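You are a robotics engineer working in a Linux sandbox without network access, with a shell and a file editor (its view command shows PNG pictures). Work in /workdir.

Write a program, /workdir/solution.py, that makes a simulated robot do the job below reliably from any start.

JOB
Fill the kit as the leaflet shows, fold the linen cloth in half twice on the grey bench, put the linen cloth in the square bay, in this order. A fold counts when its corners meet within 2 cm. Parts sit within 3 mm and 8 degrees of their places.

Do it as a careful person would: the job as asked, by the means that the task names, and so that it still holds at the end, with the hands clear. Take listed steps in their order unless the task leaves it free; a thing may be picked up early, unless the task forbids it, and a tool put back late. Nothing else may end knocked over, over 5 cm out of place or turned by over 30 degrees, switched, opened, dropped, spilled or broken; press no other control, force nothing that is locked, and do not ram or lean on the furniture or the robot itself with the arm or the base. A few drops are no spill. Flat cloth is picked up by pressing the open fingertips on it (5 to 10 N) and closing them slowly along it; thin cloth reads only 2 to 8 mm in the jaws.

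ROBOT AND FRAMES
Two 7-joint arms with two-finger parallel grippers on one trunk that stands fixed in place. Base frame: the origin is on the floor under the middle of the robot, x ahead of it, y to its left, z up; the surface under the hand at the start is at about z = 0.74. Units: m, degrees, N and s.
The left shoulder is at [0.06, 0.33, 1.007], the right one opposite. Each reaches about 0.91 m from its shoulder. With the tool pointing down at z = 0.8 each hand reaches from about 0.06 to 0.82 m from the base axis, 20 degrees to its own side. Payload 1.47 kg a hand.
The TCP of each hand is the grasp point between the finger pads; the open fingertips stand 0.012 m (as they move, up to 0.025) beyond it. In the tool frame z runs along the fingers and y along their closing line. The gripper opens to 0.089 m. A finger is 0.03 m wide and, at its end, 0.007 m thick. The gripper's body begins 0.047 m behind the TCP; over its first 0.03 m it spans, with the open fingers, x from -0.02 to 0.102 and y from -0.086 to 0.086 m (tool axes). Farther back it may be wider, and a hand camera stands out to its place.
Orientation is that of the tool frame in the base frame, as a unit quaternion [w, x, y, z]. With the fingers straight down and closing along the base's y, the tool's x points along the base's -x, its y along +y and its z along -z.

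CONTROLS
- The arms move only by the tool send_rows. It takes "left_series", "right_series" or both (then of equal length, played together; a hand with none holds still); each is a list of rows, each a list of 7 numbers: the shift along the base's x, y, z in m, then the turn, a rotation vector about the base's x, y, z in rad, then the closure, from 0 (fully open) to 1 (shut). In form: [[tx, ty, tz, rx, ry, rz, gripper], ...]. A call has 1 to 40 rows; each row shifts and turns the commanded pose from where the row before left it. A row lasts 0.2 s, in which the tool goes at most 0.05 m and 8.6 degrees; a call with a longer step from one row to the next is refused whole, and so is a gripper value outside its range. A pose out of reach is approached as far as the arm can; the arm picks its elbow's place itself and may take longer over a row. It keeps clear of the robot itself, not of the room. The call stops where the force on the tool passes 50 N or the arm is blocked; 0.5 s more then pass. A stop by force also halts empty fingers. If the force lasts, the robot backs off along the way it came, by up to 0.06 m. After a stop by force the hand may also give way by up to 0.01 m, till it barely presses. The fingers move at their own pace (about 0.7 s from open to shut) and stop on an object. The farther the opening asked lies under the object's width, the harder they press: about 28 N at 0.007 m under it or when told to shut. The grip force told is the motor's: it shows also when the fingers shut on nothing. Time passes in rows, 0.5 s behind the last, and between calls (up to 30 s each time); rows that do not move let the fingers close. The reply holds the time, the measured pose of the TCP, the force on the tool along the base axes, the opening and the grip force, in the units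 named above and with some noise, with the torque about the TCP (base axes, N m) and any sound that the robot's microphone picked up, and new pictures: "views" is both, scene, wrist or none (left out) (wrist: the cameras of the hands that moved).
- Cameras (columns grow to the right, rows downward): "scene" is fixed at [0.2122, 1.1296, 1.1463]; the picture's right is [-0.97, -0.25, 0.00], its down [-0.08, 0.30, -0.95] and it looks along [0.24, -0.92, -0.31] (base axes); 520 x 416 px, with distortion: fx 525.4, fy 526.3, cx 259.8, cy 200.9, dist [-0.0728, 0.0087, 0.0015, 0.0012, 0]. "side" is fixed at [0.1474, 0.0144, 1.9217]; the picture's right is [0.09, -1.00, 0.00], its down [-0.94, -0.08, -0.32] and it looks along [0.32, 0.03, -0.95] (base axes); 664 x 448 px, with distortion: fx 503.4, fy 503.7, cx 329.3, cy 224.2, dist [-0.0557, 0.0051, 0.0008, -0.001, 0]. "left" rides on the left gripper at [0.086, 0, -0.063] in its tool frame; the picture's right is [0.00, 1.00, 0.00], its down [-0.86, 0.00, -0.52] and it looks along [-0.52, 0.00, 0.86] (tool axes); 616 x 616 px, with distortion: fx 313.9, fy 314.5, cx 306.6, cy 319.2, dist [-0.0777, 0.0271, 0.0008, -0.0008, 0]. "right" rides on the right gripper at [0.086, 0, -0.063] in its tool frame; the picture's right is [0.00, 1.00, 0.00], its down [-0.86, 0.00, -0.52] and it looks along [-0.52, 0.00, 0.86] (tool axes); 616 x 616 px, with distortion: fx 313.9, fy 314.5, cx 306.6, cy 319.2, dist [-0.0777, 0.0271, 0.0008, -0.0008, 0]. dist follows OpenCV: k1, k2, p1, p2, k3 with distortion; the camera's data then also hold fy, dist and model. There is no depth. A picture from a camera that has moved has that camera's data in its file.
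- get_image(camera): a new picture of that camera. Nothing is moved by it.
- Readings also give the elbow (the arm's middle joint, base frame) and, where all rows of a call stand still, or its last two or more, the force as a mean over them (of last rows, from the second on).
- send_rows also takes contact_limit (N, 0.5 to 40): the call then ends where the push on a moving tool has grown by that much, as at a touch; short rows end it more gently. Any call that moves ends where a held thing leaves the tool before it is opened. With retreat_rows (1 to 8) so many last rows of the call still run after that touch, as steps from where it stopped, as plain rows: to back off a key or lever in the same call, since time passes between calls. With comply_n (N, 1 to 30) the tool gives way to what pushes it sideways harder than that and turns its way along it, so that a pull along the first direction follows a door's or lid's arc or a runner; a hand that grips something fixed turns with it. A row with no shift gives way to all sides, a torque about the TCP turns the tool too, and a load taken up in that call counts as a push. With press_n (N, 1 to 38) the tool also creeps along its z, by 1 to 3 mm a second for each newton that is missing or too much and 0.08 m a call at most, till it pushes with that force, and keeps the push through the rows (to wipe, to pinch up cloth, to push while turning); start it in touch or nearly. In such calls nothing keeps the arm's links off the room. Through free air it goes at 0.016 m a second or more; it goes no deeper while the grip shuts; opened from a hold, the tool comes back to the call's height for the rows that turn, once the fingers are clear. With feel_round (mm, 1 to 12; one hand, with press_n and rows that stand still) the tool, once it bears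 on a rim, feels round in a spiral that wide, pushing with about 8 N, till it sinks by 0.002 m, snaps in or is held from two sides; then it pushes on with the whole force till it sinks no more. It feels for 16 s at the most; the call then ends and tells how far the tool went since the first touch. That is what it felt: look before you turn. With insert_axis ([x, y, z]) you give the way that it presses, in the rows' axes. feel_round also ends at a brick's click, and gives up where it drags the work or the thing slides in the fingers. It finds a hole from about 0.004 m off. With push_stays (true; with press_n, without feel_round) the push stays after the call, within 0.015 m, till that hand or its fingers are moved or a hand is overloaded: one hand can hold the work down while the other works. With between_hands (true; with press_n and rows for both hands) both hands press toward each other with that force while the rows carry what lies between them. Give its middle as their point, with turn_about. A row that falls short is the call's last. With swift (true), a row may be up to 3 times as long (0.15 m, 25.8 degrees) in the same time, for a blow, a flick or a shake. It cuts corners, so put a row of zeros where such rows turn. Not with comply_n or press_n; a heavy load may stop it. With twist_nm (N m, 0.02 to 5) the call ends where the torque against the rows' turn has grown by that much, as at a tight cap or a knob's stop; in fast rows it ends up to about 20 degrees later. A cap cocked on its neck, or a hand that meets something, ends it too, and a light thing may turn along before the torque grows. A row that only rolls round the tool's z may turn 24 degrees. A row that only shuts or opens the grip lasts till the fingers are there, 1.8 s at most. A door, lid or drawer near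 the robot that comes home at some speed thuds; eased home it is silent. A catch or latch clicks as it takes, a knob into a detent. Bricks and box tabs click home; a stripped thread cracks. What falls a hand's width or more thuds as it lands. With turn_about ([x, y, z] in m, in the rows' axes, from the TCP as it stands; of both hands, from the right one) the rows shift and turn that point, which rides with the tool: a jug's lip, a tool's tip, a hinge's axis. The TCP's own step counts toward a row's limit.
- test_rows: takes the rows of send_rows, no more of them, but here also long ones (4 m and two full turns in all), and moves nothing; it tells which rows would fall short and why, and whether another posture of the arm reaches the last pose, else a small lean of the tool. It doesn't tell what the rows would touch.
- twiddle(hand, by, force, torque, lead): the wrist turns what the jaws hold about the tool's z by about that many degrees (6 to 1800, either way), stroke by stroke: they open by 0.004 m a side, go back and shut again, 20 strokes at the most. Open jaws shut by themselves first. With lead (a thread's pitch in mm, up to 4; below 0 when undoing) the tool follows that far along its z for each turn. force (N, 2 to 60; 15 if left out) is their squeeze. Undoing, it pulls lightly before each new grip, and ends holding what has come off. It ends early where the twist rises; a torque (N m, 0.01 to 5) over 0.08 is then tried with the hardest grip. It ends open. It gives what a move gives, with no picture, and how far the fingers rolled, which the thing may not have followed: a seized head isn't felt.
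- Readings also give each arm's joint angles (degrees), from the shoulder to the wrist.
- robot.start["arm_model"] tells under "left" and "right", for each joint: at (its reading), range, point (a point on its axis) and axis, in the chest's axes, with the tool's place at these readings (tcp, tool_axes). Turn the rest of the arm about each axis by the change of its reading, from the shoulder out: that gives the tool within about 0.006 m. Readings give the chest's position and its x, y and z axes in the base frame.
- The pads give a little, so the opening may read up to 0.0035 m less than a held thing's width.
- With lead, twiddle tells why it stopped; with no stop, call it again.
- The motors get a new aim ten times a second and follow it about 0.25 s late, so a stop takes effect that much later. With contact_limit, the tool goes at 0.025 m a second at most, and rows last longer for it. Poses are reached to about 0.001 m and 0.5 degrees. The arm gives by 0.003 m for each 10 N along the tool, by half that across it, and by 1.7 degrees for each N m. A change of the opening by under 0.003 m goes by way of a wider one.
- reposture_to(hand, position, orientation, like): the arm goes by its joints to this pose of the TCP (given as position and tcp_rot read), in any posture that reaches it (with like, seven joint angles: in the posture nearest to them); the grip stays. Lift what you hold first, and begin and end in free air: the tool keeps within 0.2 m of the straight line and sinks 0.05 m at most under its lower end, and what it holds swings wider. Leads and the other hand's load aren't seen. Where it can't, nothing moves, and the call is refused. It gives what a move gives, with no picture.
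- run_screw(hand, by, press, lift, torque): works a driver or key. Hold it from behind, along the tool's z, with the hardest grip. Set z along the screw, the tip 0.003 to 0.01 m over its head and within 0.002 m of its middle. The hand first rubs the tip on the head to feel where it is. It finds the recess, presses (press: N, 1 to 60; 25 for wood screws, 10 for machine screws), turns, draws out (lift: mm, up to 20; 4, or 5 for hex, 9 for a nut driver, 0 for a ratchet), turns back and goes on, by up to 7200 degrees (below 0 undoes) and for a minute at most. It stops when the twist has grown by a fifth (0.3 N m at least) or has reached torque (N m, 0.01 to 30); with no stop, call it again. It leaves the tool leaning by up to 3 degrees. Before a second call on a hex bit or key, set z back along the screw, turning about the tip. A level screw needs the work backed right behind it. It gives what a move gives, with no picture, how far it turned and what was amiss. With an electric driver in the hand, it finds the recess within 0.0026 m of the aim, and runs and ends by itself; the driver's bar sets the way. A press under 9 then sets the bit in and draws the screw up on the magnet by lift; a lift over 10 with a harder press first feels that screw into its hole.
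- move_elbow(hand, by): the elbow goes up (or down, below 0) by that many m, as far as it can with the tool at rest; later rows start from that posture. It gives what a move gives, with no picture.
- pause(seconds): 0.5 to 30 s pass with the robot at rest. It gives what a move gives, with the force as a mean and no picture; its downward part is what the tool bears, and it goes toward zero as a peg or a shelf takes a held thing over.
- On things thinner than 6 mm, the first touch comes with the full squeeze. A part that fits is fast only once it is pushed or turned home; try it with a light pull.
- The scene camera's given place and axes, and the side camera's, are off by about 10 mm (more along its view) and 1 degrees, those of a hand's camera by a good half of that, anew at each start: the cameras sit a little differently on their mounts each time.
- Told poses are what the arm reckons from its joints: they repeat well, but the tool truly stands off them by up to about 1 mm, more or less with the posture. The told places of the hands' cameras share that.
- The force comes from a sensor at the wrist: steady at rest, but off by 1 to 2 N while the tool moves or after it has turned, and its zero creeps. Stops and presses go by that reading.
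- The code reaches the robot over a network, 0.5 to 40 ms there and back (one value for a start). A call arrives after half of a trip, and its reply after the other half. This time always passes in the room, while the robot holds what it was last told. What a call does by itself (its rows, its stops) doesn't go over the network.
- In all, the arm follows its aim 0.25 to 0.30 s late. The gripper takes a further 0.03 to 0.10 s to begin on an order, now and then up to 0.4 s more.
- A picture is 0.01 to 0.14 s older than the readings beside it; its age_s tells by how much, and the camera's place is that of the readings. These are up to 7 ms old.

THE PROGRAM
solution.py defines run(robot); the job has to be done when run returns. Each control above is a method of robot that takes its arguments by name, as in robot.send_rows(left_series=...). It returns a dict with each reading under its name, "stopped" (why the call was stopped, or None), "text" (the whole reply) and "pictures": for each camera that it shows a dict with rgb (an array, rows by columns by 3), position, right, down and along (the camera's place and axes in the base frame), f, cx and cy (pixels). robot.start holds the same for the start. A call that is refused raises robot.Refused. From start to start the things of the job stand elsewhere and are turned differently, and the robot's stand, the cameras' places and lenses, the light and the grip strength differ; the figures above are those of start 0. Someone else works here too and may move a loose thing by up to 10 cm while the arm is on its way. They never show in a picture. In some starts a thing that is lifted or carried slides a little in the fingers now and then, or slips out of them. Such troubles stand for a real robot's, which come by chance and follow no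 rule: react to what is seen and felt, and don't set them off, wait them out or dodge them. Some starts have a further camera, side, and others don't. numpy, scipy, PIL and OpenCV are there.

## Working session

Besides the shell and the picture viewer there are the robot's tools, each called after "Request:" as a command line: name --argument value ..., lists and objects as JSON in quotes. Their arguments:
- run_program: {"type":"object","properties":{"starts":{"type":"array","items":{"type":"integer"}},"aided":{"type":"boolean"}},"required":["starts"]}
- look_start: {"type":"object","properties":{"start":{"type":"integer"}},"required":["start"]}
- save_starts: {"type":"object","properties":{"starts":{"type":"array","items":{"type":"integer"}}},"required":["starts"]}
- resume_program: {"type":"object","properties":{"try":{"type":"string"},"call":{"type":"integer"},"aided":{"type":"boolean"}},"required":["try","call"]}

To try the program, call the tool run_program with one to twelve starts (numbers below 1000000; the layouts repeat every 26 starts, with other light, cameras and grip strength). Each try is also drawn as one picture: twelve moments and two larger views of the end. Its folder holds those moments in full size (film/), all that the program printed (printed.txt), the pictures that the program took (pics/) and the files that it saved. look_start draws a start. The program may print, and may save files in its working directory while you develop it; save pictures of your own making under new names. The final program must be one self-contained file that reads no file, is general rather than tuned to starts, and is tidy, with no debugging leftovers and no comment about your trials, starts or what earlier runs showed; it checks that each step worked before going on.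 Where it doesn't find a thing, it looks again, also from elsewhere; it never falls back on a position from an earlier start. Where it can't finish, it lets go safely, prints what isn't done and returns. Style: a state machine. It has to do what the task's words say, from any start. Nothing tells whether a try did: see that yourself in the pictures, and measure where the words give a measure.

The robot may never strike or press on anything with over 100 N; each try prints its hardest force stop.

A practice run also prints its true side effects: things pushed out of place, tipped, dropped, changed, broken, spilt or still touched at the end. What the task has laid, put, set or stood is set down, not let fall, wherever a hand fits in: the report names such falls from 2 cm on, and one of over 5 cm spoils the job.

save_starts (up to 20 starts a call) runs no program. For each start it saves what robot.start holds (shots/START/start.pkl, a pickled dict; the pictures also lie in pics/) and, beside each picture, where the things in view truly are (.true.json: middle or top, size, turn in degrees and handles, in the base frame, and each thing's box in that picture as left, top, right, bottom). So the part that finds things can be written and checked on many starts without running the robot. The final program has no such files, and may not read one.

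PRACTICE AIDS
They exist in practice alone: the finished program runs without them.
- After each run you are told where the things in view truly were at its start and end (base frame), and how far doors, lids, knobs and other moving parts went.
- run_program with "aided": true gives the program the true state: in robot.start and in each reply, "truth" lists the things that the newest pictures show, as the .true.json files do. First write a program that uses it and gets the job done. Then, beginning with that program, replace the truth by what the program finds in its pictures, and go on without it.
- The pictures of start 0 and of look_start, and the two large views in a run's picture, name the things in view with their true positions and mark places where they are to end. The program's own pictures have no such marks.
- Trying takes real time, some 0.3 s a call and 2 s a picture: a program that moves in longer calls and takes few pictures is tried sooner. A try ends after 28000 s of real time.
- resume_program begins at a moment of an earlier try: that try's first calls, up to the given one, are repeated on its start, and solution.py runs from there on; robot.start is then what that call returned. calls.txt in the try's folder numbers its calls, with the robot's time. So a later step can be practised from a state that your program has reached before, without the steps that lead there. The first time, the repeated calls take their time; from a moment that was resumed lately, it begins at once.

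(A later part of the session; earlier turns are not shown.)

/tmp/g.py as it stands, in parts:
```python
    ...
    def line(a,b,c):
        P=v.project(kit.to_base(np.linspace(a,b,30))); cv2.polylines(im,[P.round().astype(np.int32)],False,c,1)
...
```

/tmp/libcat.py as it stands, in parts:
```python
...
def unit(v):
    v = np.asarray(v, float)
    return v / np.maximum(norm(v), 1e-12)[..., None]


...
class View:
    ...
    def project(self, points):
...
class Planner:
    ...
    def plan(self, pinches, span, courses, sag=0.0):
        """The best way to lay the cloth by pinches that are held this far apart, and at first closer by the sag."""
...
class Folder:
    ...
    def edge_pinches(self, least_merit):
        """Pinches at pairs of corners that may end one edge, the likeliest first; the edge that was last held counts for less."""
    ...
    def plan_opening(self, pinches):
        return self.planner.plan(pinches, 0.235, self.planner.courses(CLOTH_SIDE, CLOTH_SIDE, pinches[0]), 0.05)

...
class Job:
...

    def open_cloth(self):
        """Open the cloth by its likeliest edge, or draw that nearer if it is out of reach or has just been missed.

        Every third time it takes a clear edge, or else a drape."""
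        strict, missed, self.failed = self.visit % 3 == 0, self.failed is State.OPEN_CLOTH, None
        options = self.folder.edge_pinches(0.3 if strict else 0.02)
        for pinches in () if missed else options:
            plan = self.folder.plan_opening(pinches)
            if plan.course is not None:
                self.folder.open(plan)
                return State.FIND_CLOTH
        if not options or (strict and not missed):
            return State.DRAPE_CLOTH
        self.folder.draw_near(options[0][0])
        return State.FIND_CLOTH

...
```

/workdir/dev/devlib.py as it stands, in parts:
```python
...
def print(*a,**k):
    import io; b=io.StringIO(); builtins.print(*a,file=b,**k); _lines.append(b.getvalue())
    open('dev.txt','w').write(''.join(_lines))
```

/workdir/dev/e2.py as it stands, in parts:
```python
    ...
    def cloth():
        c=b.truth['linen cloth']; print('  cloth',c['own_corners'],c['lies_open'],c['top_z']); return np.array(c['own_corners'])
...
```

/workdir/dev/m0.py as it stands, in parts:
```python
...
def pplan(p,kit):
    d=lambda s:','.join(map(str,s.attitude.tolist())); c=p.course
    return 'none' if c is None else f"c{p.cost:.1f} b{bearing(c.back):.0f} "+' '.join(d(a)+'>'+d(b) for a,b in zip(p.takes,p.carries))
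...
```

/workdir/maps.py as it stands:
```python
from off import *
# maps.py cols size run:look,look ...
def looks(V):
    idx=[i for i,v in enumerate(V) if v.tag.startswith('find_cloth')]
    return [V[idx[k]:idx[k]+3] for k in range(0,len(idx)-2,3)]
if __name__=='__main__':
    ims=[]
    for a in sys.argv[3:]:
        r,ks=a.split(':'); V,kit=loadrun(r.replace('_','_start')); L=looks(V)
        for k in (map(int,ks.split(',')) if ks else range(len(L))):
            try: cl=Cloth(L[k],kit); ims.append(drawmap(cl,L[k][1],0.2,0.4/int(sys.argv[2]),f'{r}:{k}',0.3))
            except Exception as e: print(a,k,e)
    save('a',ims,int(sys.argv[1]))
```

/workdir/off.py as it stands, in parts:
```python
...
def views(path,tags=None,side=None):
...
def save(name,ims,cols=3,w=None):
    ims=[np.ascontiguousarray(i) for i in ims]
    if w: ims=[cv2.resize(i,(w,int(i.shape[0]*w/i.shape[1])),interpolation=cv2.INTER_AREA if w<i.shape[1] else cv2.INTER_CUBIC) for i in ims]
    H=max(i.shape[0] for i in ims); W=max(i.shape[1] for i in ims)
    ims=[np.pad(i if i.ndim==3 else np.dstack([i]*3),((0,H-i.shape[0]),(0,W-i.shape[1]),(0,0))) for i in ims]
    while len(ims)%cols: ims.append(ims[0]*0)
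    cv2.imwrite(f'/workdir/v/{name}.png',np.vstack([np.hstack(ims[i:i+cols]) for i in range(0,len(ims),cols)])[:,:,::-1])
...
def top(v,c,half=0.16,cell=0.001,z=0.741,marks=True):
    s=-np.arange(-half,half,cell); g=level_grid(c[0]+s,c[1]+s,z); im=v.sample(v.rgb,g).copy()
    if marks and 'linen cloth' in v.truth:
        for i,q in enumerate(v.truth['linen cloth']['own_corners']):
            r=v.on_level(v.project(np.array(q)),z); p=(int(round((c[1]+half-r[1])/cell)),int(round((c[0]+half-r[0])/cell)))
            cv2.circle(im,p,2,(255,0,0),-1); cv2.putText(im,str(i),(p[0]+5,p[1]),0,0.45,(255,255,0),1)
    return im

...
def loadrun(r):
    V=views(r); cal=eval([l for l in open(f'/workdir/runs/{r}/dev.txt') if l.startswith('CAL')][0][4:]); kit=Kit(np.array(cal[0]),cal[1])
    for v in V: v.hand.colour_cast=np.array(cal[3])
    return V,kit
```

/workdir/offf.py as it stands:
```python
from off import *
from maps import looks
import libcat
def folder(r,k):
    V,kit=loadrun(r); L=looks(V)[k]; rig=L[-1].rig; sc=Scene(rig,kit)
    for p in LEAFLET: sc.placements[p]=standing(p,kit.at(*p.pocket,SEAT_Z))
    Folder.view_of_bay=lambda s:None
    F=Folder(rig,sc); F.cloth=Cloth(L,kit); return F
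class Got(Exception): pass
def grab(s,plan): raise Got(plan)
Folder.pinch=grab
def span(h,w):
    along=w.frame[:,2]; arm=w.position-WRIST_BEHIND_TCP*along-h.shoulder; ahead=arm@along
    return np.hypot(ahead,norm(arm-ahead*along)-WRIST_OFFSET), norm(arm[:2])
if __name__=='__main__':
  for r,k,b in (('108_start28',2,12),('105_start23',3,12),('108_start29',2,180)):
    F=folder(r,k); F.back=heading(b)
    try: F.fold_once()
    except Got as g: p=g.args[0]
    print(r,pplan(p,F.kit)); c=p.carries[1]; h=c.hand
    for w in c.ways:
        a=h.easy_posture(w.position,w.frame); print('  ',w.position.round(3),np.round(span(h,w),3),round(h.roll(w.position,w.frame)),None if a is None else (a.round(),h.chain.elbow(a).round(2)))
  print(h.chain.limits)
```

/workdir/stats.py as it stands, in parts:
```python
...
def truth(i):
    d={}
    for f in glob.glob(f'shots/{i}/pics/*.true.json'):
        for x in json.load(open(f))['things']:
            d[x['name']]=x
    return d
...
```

```bash
cd /workdir && grep -h -B3 FINAL runs/113_*/dev.txt | grep -e PACKET -e FINAL | cut -c1-130; sed -n '/    def stow(self/,/^# -----/p' runs/113_start66/solution.py; grep -n "^ARCH\|^BAY_PATH\|^BAY_END\|^CREASE" runs/113_start66/solution.py; grep -l FINAL runs/*/dev.txt | wc -l;  for r in $(grep -l FINAL runs/{09,10,11}*/dev.txt runs/9*/dev.txt 2>/dev/null | grep -v -e 113_ -e 116_ -e 117_); do echo $r $(grep PACKET $r | tail -1 | sed 's/.*PACKET//') '->' $(grep FINAL $r | tail -1| sed 's/.*FINAL//'); done | cut -c6-150
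```

```text
  a0.27 140x142 f0.98 PACKET S12 b 2,-4,3,-1 s -2,-1,1,2 z 1,0,9,6
  bay True 170,134 -96,-63 74,71 FINAL S19 b 5,2,-8,2 s -3,-2,6,1 z 3,1,15,7 at -65,-55
  bay True 168,128 -95,-63 73,65 FINAL S19 b 5,2,-8,2 s -3,-2,6,1 z 3,1,15,7 at -65,-55
  a0.26 139x142 f0.97 PACKET S15 b -1,-1,2,1 s 1,1,-2,-1 z 5,0,14,5
  bay True 162,151 -93,-74 69,77 FINAL S25 b 5,6,-14,5 s -1,0,5,-3 z 7,1,15,7 at -68,-59
  bay True 162,151 -93,-74 69,77 FINAL S25 b 5,6,-14,5 s -1,0,5,-3 z 7,1,15,7 at -68,-59
  a0.26 141x140 f0.96 PACKET S11 b -2,-1,4,-2 s 0,-1,0,2 z 0,0,1,10
  bay True 149,134 -78,-64 71,70 FINAL S21 b 6,1,6,-12 s 1,-1,-1,2 z 1,2,3,12 at -68,-57
  bay True 149,140 -78,-64 71,76 FINAL S21 b 6,1,6,-12 s 1,-1,-1,2 z 1,2,3,12 at -68,-57
  a0.27 141x141 f0.98 PACKET S11 b -1,-4,4,2 s 0,1,2,-3 z 1,1,8,4
  bay True 163,125 -90,-50 73,75 FINAL S11 b -1,3,-3,1 s 0,-2,3,-2 z 4,4,12,5 at -68,-43
  bay True 166,136 -93,-50 73,86 FINAL S11 b -1,3,-3,1 s 0,-2,3,-2 z 4,4,12,5 at -68,-43
  a0.26 140x143 f0.96 PACKET S15 b -4,-5,4,4 s 3,-1,0,-2 z 0,1,1,12
  bay True 153,155 -75,-93 78,62 FINAL S33 b 10,4,8,-21 s 2,-1,-3,2 z 2,3,3,12 at -59,-76
  bay True 153,154 -75,-92 78,62 FINAL S33 b 10,4,8,-21 s 2,-1,-3,2 z 2,3,3,12 at -59,-76
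  a0.26 139x142 f0.97 PACKET S4 b 1,-2,2,0 s -1,-1,1,1 z 2,3,3,2
  bay True 137,111 -76,-57 61,54 FINAL S12 b -2,-4,-2,8 s 0,0,2,-1 z 4,4,5,3 at -67,-48
  bay True 139,115 -76,-57 63,58 FINAL S12 b -2,-4,-2,8 s 0,0,2,-1 z 4,4,5,3 at -67,-48
  a0.27 140x144 f0.97 PACKET S12 b 6,-6,4,-3 s -1,-1,0,1 z 0,0,4,4
  bay True 166,145 -94,-66 72,79 FINAL S21 b 8,6,-11,-2 s -2,-4,6,0 z 5,1,9,6 at -70,-54
  bay True 166,144 -94,-66 72,78 FINAL S21 b 8,6,-11,-2 s -2,-4,6,0 z 5,1,9,6 at -70,-54
    def stow(self):
        """Pin the packet behind its crease, push the crease up to an arch against the pin, and draw the packet into the bay by it."""
        def pinning(point, back, opening, **options):
            return pad_way(point, slanted(hand, pin, back, np.degrees(0.0012 / (opening + 0.007))), back, opening, **options)

        hand, box = self.rig.right, self.box
        pin = self.cloth.map.quadrangle(box)[2:].mean(0) + ARCH_LENGTH * box.back + 0.004 * UP
        down = pinning(pin, box.back, ARCH_LENGTH + 0.008, step=0.005)
        if not self.planner.allows(hand, down):
            raise Trouble("the hand cannot get at the crease")
        self.reach_for(down, pin)
        hand.move(down)
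        hand.move(Way(rows=8), press_n=8.0, insert_axis=DOWNWARD)
        pin[2] += hand.position[2] - down.position[2]
        for opening in np.linspace(ARCH_LENGTH + 0.008, 0.0, 7)[1:-1]:
            hand.move(pinning(pin, box.back, opening, rows=3))
        hand.move(Way(pinning(pin, box.back, 0.004).position, closure=closure_for(HOLD_OPENING)), Way(rows=2))
        back, held = box.back, 0.003 < hand.opening < 0.018
        if held:
            back, end = heading(self.kit.yaw - 90.0), self.kit.at(*BAY_END)
            carried = [pinning(pin + 0.05 * UP - 0.04 * box.back, box.back, 0.006, step=0.005),
                       *(pinning(end + short * back + height * UP, back, 0.006, step=0.008) for short, height in BAY_PATH)]
            hand.move(*(replace(way, closure=None) for way in carried), Way(rows=2))
            self.check_held(hand)
            pin = end + 0.004 * UP
        hand.move(pinning(pin + 0.006 * UP, back, 0.045, rows=8), pinning(pin + 0.018 * UP, back, 0.06, rows=4),
                  pinning(pin + 0.08 * UP, back, 0.06, step=0.01))
        if not held:
            raise Trouble("the fingers did not get all layers")


# --------------------------------------------------------------------------
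1573:ARCH_LENGTH = 0.055
1574:BAY_PATH = ((0.12, 0.038), (0.03, 0.03), (0.012, 0.014), (0.0, 0.008))
1575:BAY_END = (0.0, BAY_MIDDLE[1] + 0.03, FLOOR_Z)
46
104_start10/dev.txt S19 b 3,-6,9,-6 s 6,3,-6,-3 z 3,3,0,11 -> S21 b 0,-3,10,-6 s 9,0,0,-10 z 3,3,2,11 at -55,-70
104_start19/dev.txt S27 b 10,5,-1,-14 s 3,3,-5,-1 z 0,2,5,12 -> S29 b 6,4,1,-11 s 10,8,-6,-12 z 6,7,7,13 at -61,-78
104_start20/dev.txt S23 b 8,2,0,-10 s 5,2,-3,-3 z 4,4,15,16 -> S33 b 7,5,-1,-11 s 12,5,-4,-12 z 4,4,16,16 at -62,-66
104_start8/dev.txt S52 b 17,14,3,-34 s 0,-2,0,2 z 0,1,4,10 -> S76 b 27,6,-2,-31 s 20,9,-2,-27 z 19,2,4,3 at -67,-58
108_start26/dev.txt S15 b -3,-3,8,-2 s 1,-1,1,-2 z 0,3,8,15 -> S20 b 4,2,6,-12 s 0,-2,1,0 z 1,3,8,14 at -64,-59
108_start29/dev.txt S12 b 2,-2,2,-3 s 1,-3,2,0 z 1,2,7,12 -> S18 b 7,2,0,-8 s 0,-4,1,2 z 2,3,8,12 at -50,-64
108_start31/dev.txt S22 b -5,-7,1,10 s 3,2,-4,-2 z 1,1,18,15 -> S23 b -6,-4,-1,9 s 5,3,-4,-2 z 2,2,18,18 at -63,-36
108_start37/dev.txt S25 b 7,5,-1,-11 s 4,5,-1,-7 z 5,0,24,3 -> S29 b 9,6,-8,-6 s 3,4,2,-8 z 4,1,26,5 at -61,-54
108_start42/dev.txt S14 b 3,0,0,-3 s 1,-1,1,-1 z 0,1,1,12 -> S19 b 6,2,1,-9 s 1,-2,1,1 z 1,2,2,12 at -54,-63
108_start43/dev.txt S14 b 1,-6,8,-2 s 5,-1,-3,-1 z 0,1,1,10 -> S18 b 5,-3,7,-8 s 4,-2,-2,-1 z 1,2,2,12 at -66,-58
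108_start47/dev.txt S13 b 0,-1,3,-1 s 1,0,1,-1 z 0,1,1,13 -> S20 b 5,2,6,-12 s 0,0,0,0 z 1,2,2,13 at -67,-59
108_start48/dev.txt S33 b 2,-13,17,-7 s 4,-7,-4,6 z 0,18,5,4 -> S30 b 7,-14,13,-7 s 3,-5,-4,5 z 1,19,7,4 at -60,-56
111_start27/dev.txt S17 b 5,-3,-1,0 s -1,-3,1,2 z 10,16,0,0 -> S23 b 3,-7,3,2 s 0,-1,0,1 z 5,22,1,2 at -66,-85
111_start28/dev.txt S12 b 0,-3,1,2 s 3,-2,-1,-1 z 1,0,11,4 -> S25 b 2,2,-7,2 s 2,-4,6,-4 z 2,1,23,5 at -64,-86
111_start30/dev.txt S11 b 0,0,1,0 s 0,-2,3,0 z 2,2,3,13 -> S22 b 3,2,3,-7 s 1,-2,2,0 z 1,2,3,21 at -61,-85
111_start31/dev.txt S7 b 0,0,1,-1 s -1,1,0,-1 z 5,9,10,3 -> S8 b 0,-1,0,0 s -1,1,1,0 z 4,10,11,3 at -69,-85
111_start35/dev.txt S78 b 6,-23,13,4 s 4,13,30,-47 z 0,0,4,2 -> S17 b -8,3,4,0 s 6,-1,-3,-3 z 18,14,10,9 at -62,-83
111_start37/dev.txt S15 b 2,-5,3,-1 s 0,1,-2,1 z 0,13,7,3 -> S15 b 3,-7,2,2 s -1,1,0,0 z 1,12,5,4 at -63,-85
111_start42/dev.txt S73 b 21,-26,-24,30 s -17,-15,3,29 z 8,11,12,0 -> S17 b 0,0,0,0 s 1,-4,4,0 z 0,2,6,17 at -54,-89
111_start48/dev.txt S23 b 0,0,3,-3 s 2,1,1,-3 z 3,3,0,22 -> S22 b 3,3,3,-8 s 2,-1,0,0 z 4,3,1,20 at -64,-86
111_start49/dev.txt S13 b 0,-1,1,0 s 0,-1,2,-1 z 8,0,12,10 -> S13 b 2,2,-5,2 s 1,-2,2,-1 z 4,1,12,5 at -66,-88
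111_start50/dev.txt S13 b -4,0,5,-1 s 0,-2,-1,2 z 0,12,0,0 -> S19 b 2,-7,2,1 s -2,1,0,0 z 1,17,2,1 at -64,-86
```

```bash
cd /workdir && cat > t.py <<'E'
from off import *
ims=[]
for n in (27,31,65,69):
    V=[v for v in views(f'117_start{n}') if v.tag=='stow_cloth']
    ims+=[v.rgb[130:560,90:520] for v in V[1:5]]
save('a',ims,4,w=400)
E
./py t.py
```

```text
(no output)
```

View /workdir/v/a.png

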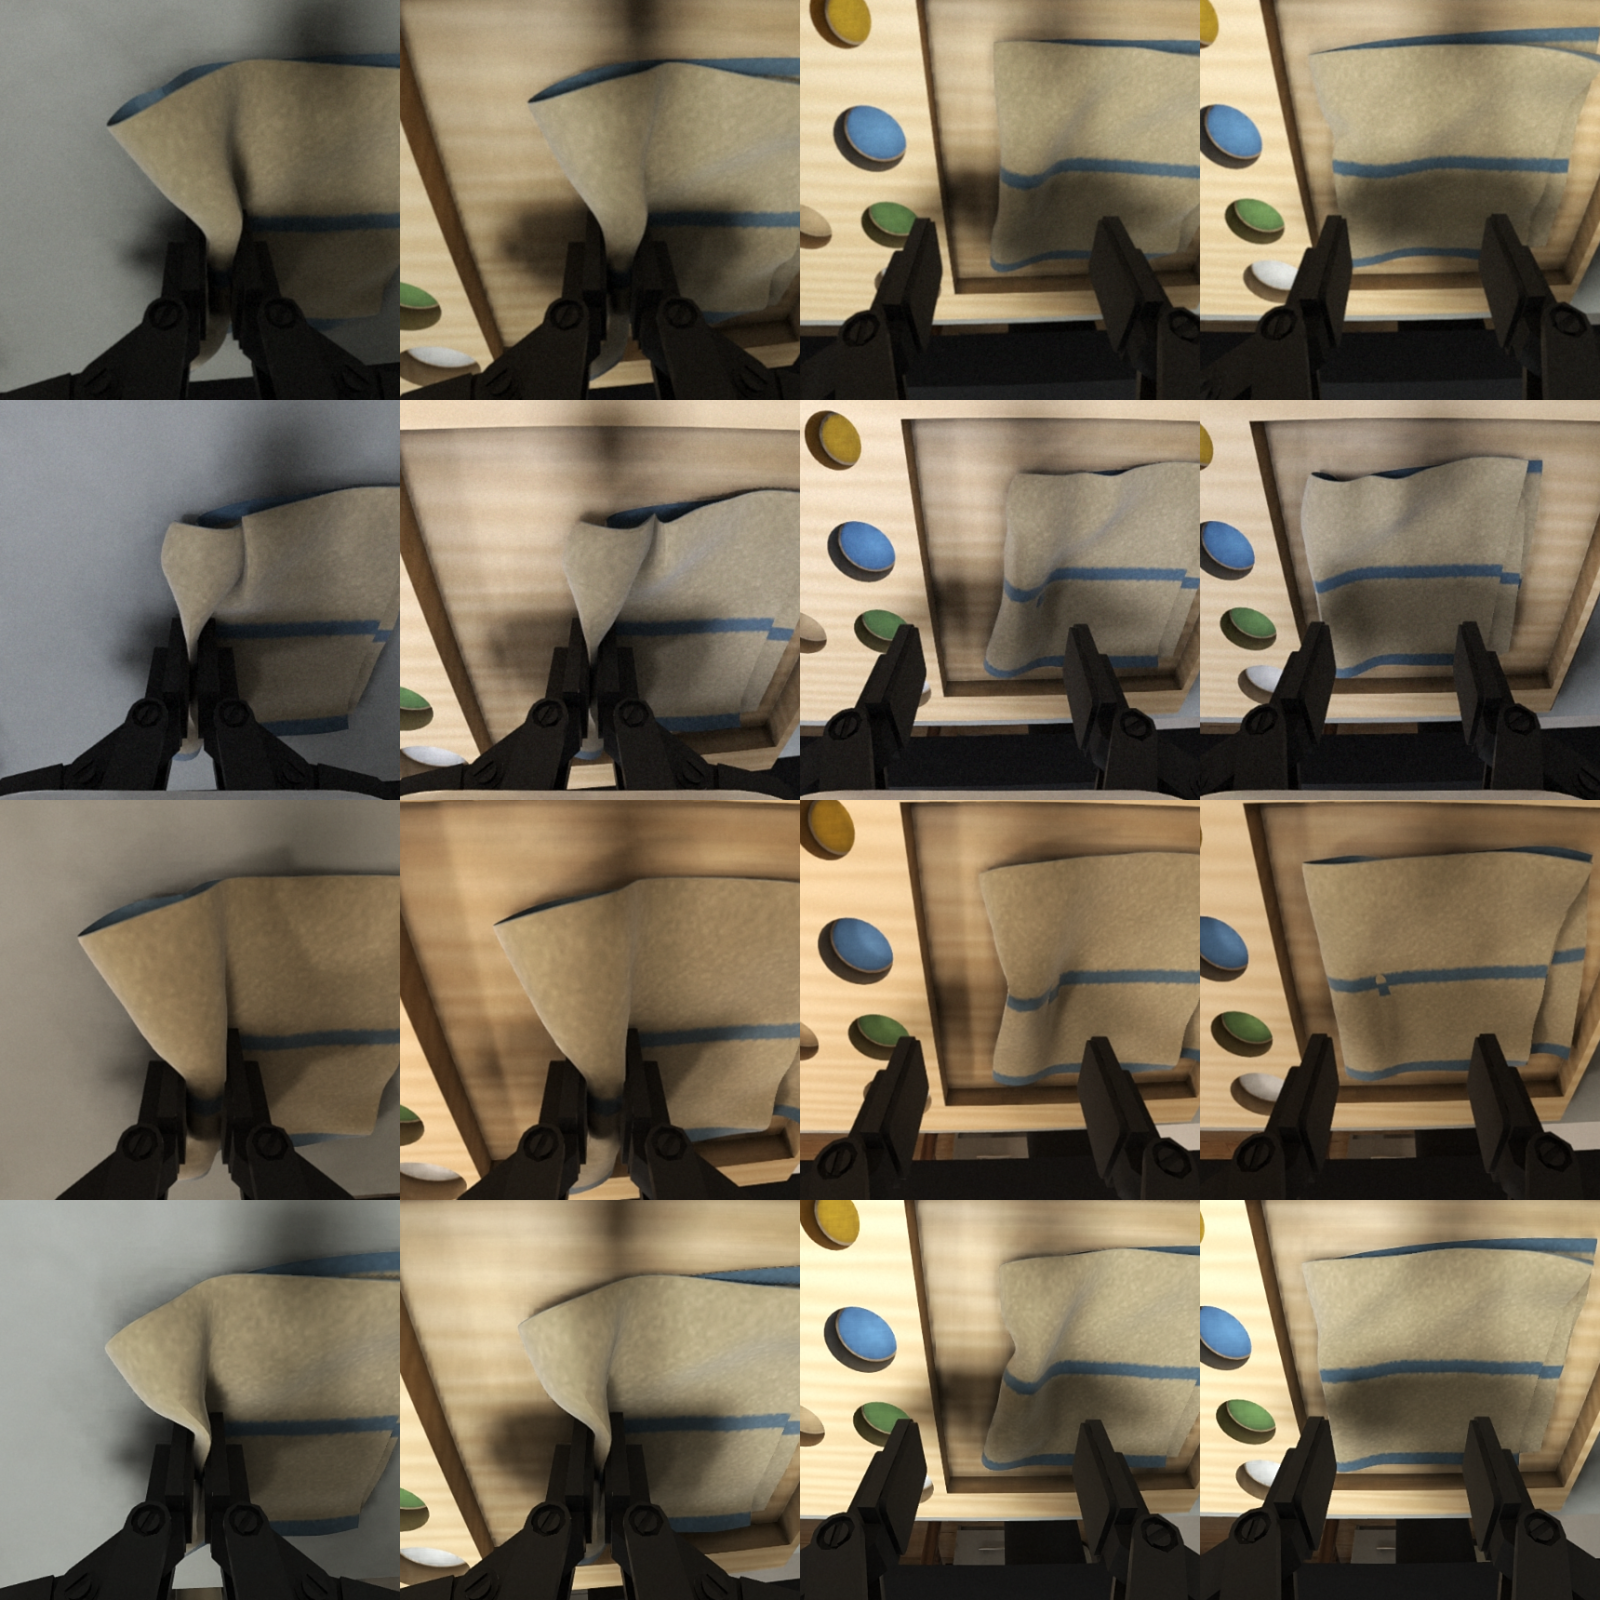

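```bash
cd /workdir && cat > t.py <<'E'
from offf import *
ims=[]
for r,k in (('117_start46',0),('117_start72',0),('117_start42',0),('116_start42',0),('116_start46',0),('116_start76',0)):
    F=folder(r,k); P=F.edge_pinches(0.02)[0]; plan=F.plan_opening(P); print(r,pplan(plan,F.kit))
    V,kit=loadrun(r); v=[v for v in V if v.tag=='open_cloth'][0]
    for w in (F.cloth.views[1],):
        im=cv2.resize(w.rgb,None,fx=2,fy=2,interpolation=cv2.INTER_CUBIC)
        for q,t in zip(P,plan.takes):
            fr=t.ways[0].frame
            for s in (-1,1):
                a,b=((w.project(np.array([q.point+s*fr[:,1]*q.opening/2+e*0.015*unit(fr[:,0]*(1,1,0)) for e in (-1,1)]))+0.5)*2).astype(int)
                cv2.line(im,tuple(map(int,a)),tuple(map(int,b)),(255,0,0),2)
        c=(w.project(F.cloth.map.middle[None])[0]*2).astype(int); x,y=np.clip(c-250,0,1232-500); ims.append(im[y:y+500,x:x+500])
save('a',ims,3)
E
time ./py t.py
```

```text
117_start46 cost 2.3 back -168 n6 c0.5 end [ 0.12 -0.36] [((180, 15, 30), (180, 15, 30)), ((180, 0, 0), (180, 0, 0))]
117_start72 cost 2.3 back -168 n6 c0.5 end [ 0.12 -0.36] [((180, 15, 30), (180, 15, 30)), ((180, 0, 0), (180, 0, 0))]
117_start42 cost 3.0 back 180 n6 c0.0 end [ 0.09 -0.36] [((180, 15, 30), (180, 15, 42)), ((0, 0, 0), (0, 0, 0))]
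116_start42 cost 3.0 back -180 n6 c0.0 end [ 0.1  -0.36] [((180, 15, 30), (180, 15, 42)), ((0, 0, 0), (0, 0, 0))]
116_start46 cost 2.3 back -168 n6 c0.5 end [ 0.12 -0.36] [((180, 15, 30), (180, 15, 30)), ((180, 0, 0), (180, 0, 0))]
116_start76 cost 3.2 back 180 n6 c0.0 end [ 0.1  -0.36] [((180, -15, 42), (180, 0, 42)), ((0, 0, 0), (0, 0, 0))]
real	0m33.462s
user	0m33.051s
sys	0m0.675s
```

View /workdir/v/a.png

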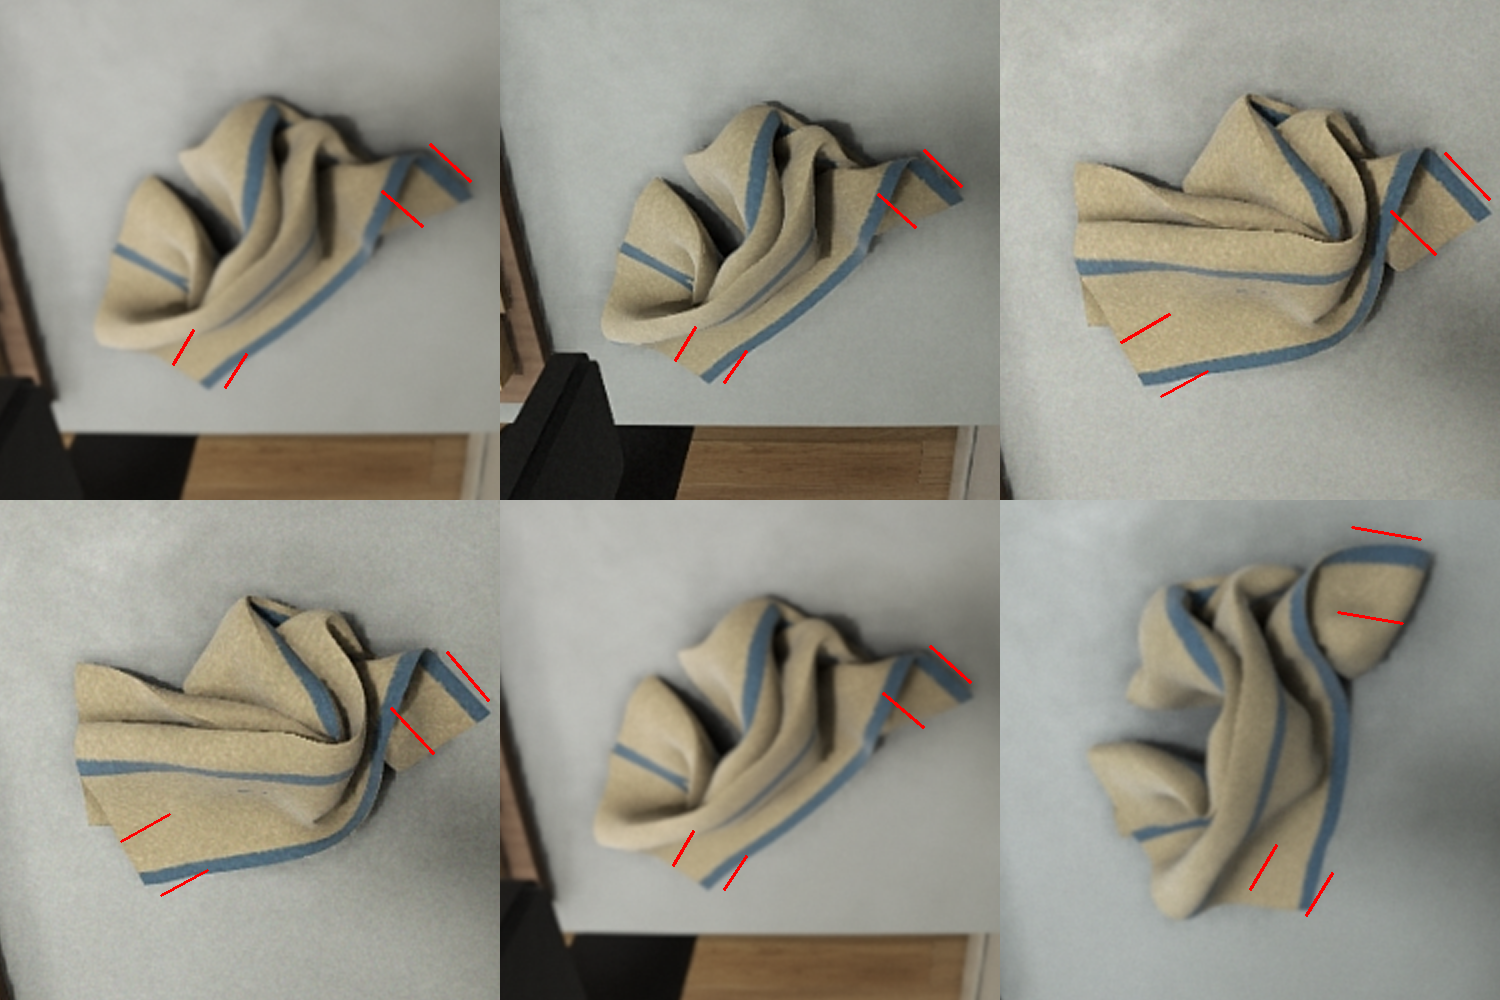

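```bash
cd /workdir && cat > t.py <<'E'
from off import *
from maps import looks
ims=[]
for r,ks in (('117_start46',(1,2,3,5,6)),('117_start72',(1,2,3,4,5)),('117_start42',(1,2,3,4,5))):
    V,kit=loadrun(r); L=looks(V)
    for k in ks:
        w=L[k][1]; c=np.array(w.truth['linen cloth']['centre']); im=w.rgb.copy()
        for i,q in enumerate(w.project(np.array(w.truth['linen cloth']['own_corners'])).astype(int)): cv2.putText(im,str(i),tuple(map(int,q)),0,0.5,(255,0,0))
        c=w.project(c[None])[0].astype(int); x,y=np.clip(c-170,0,616-340); ims.append(im[y:y+340,x:x+340])
save('a',ims,5)
E
time ./py t.py
```

```text
real	0m2.098s
user	0m2.099s
sys	0m0.169s
```

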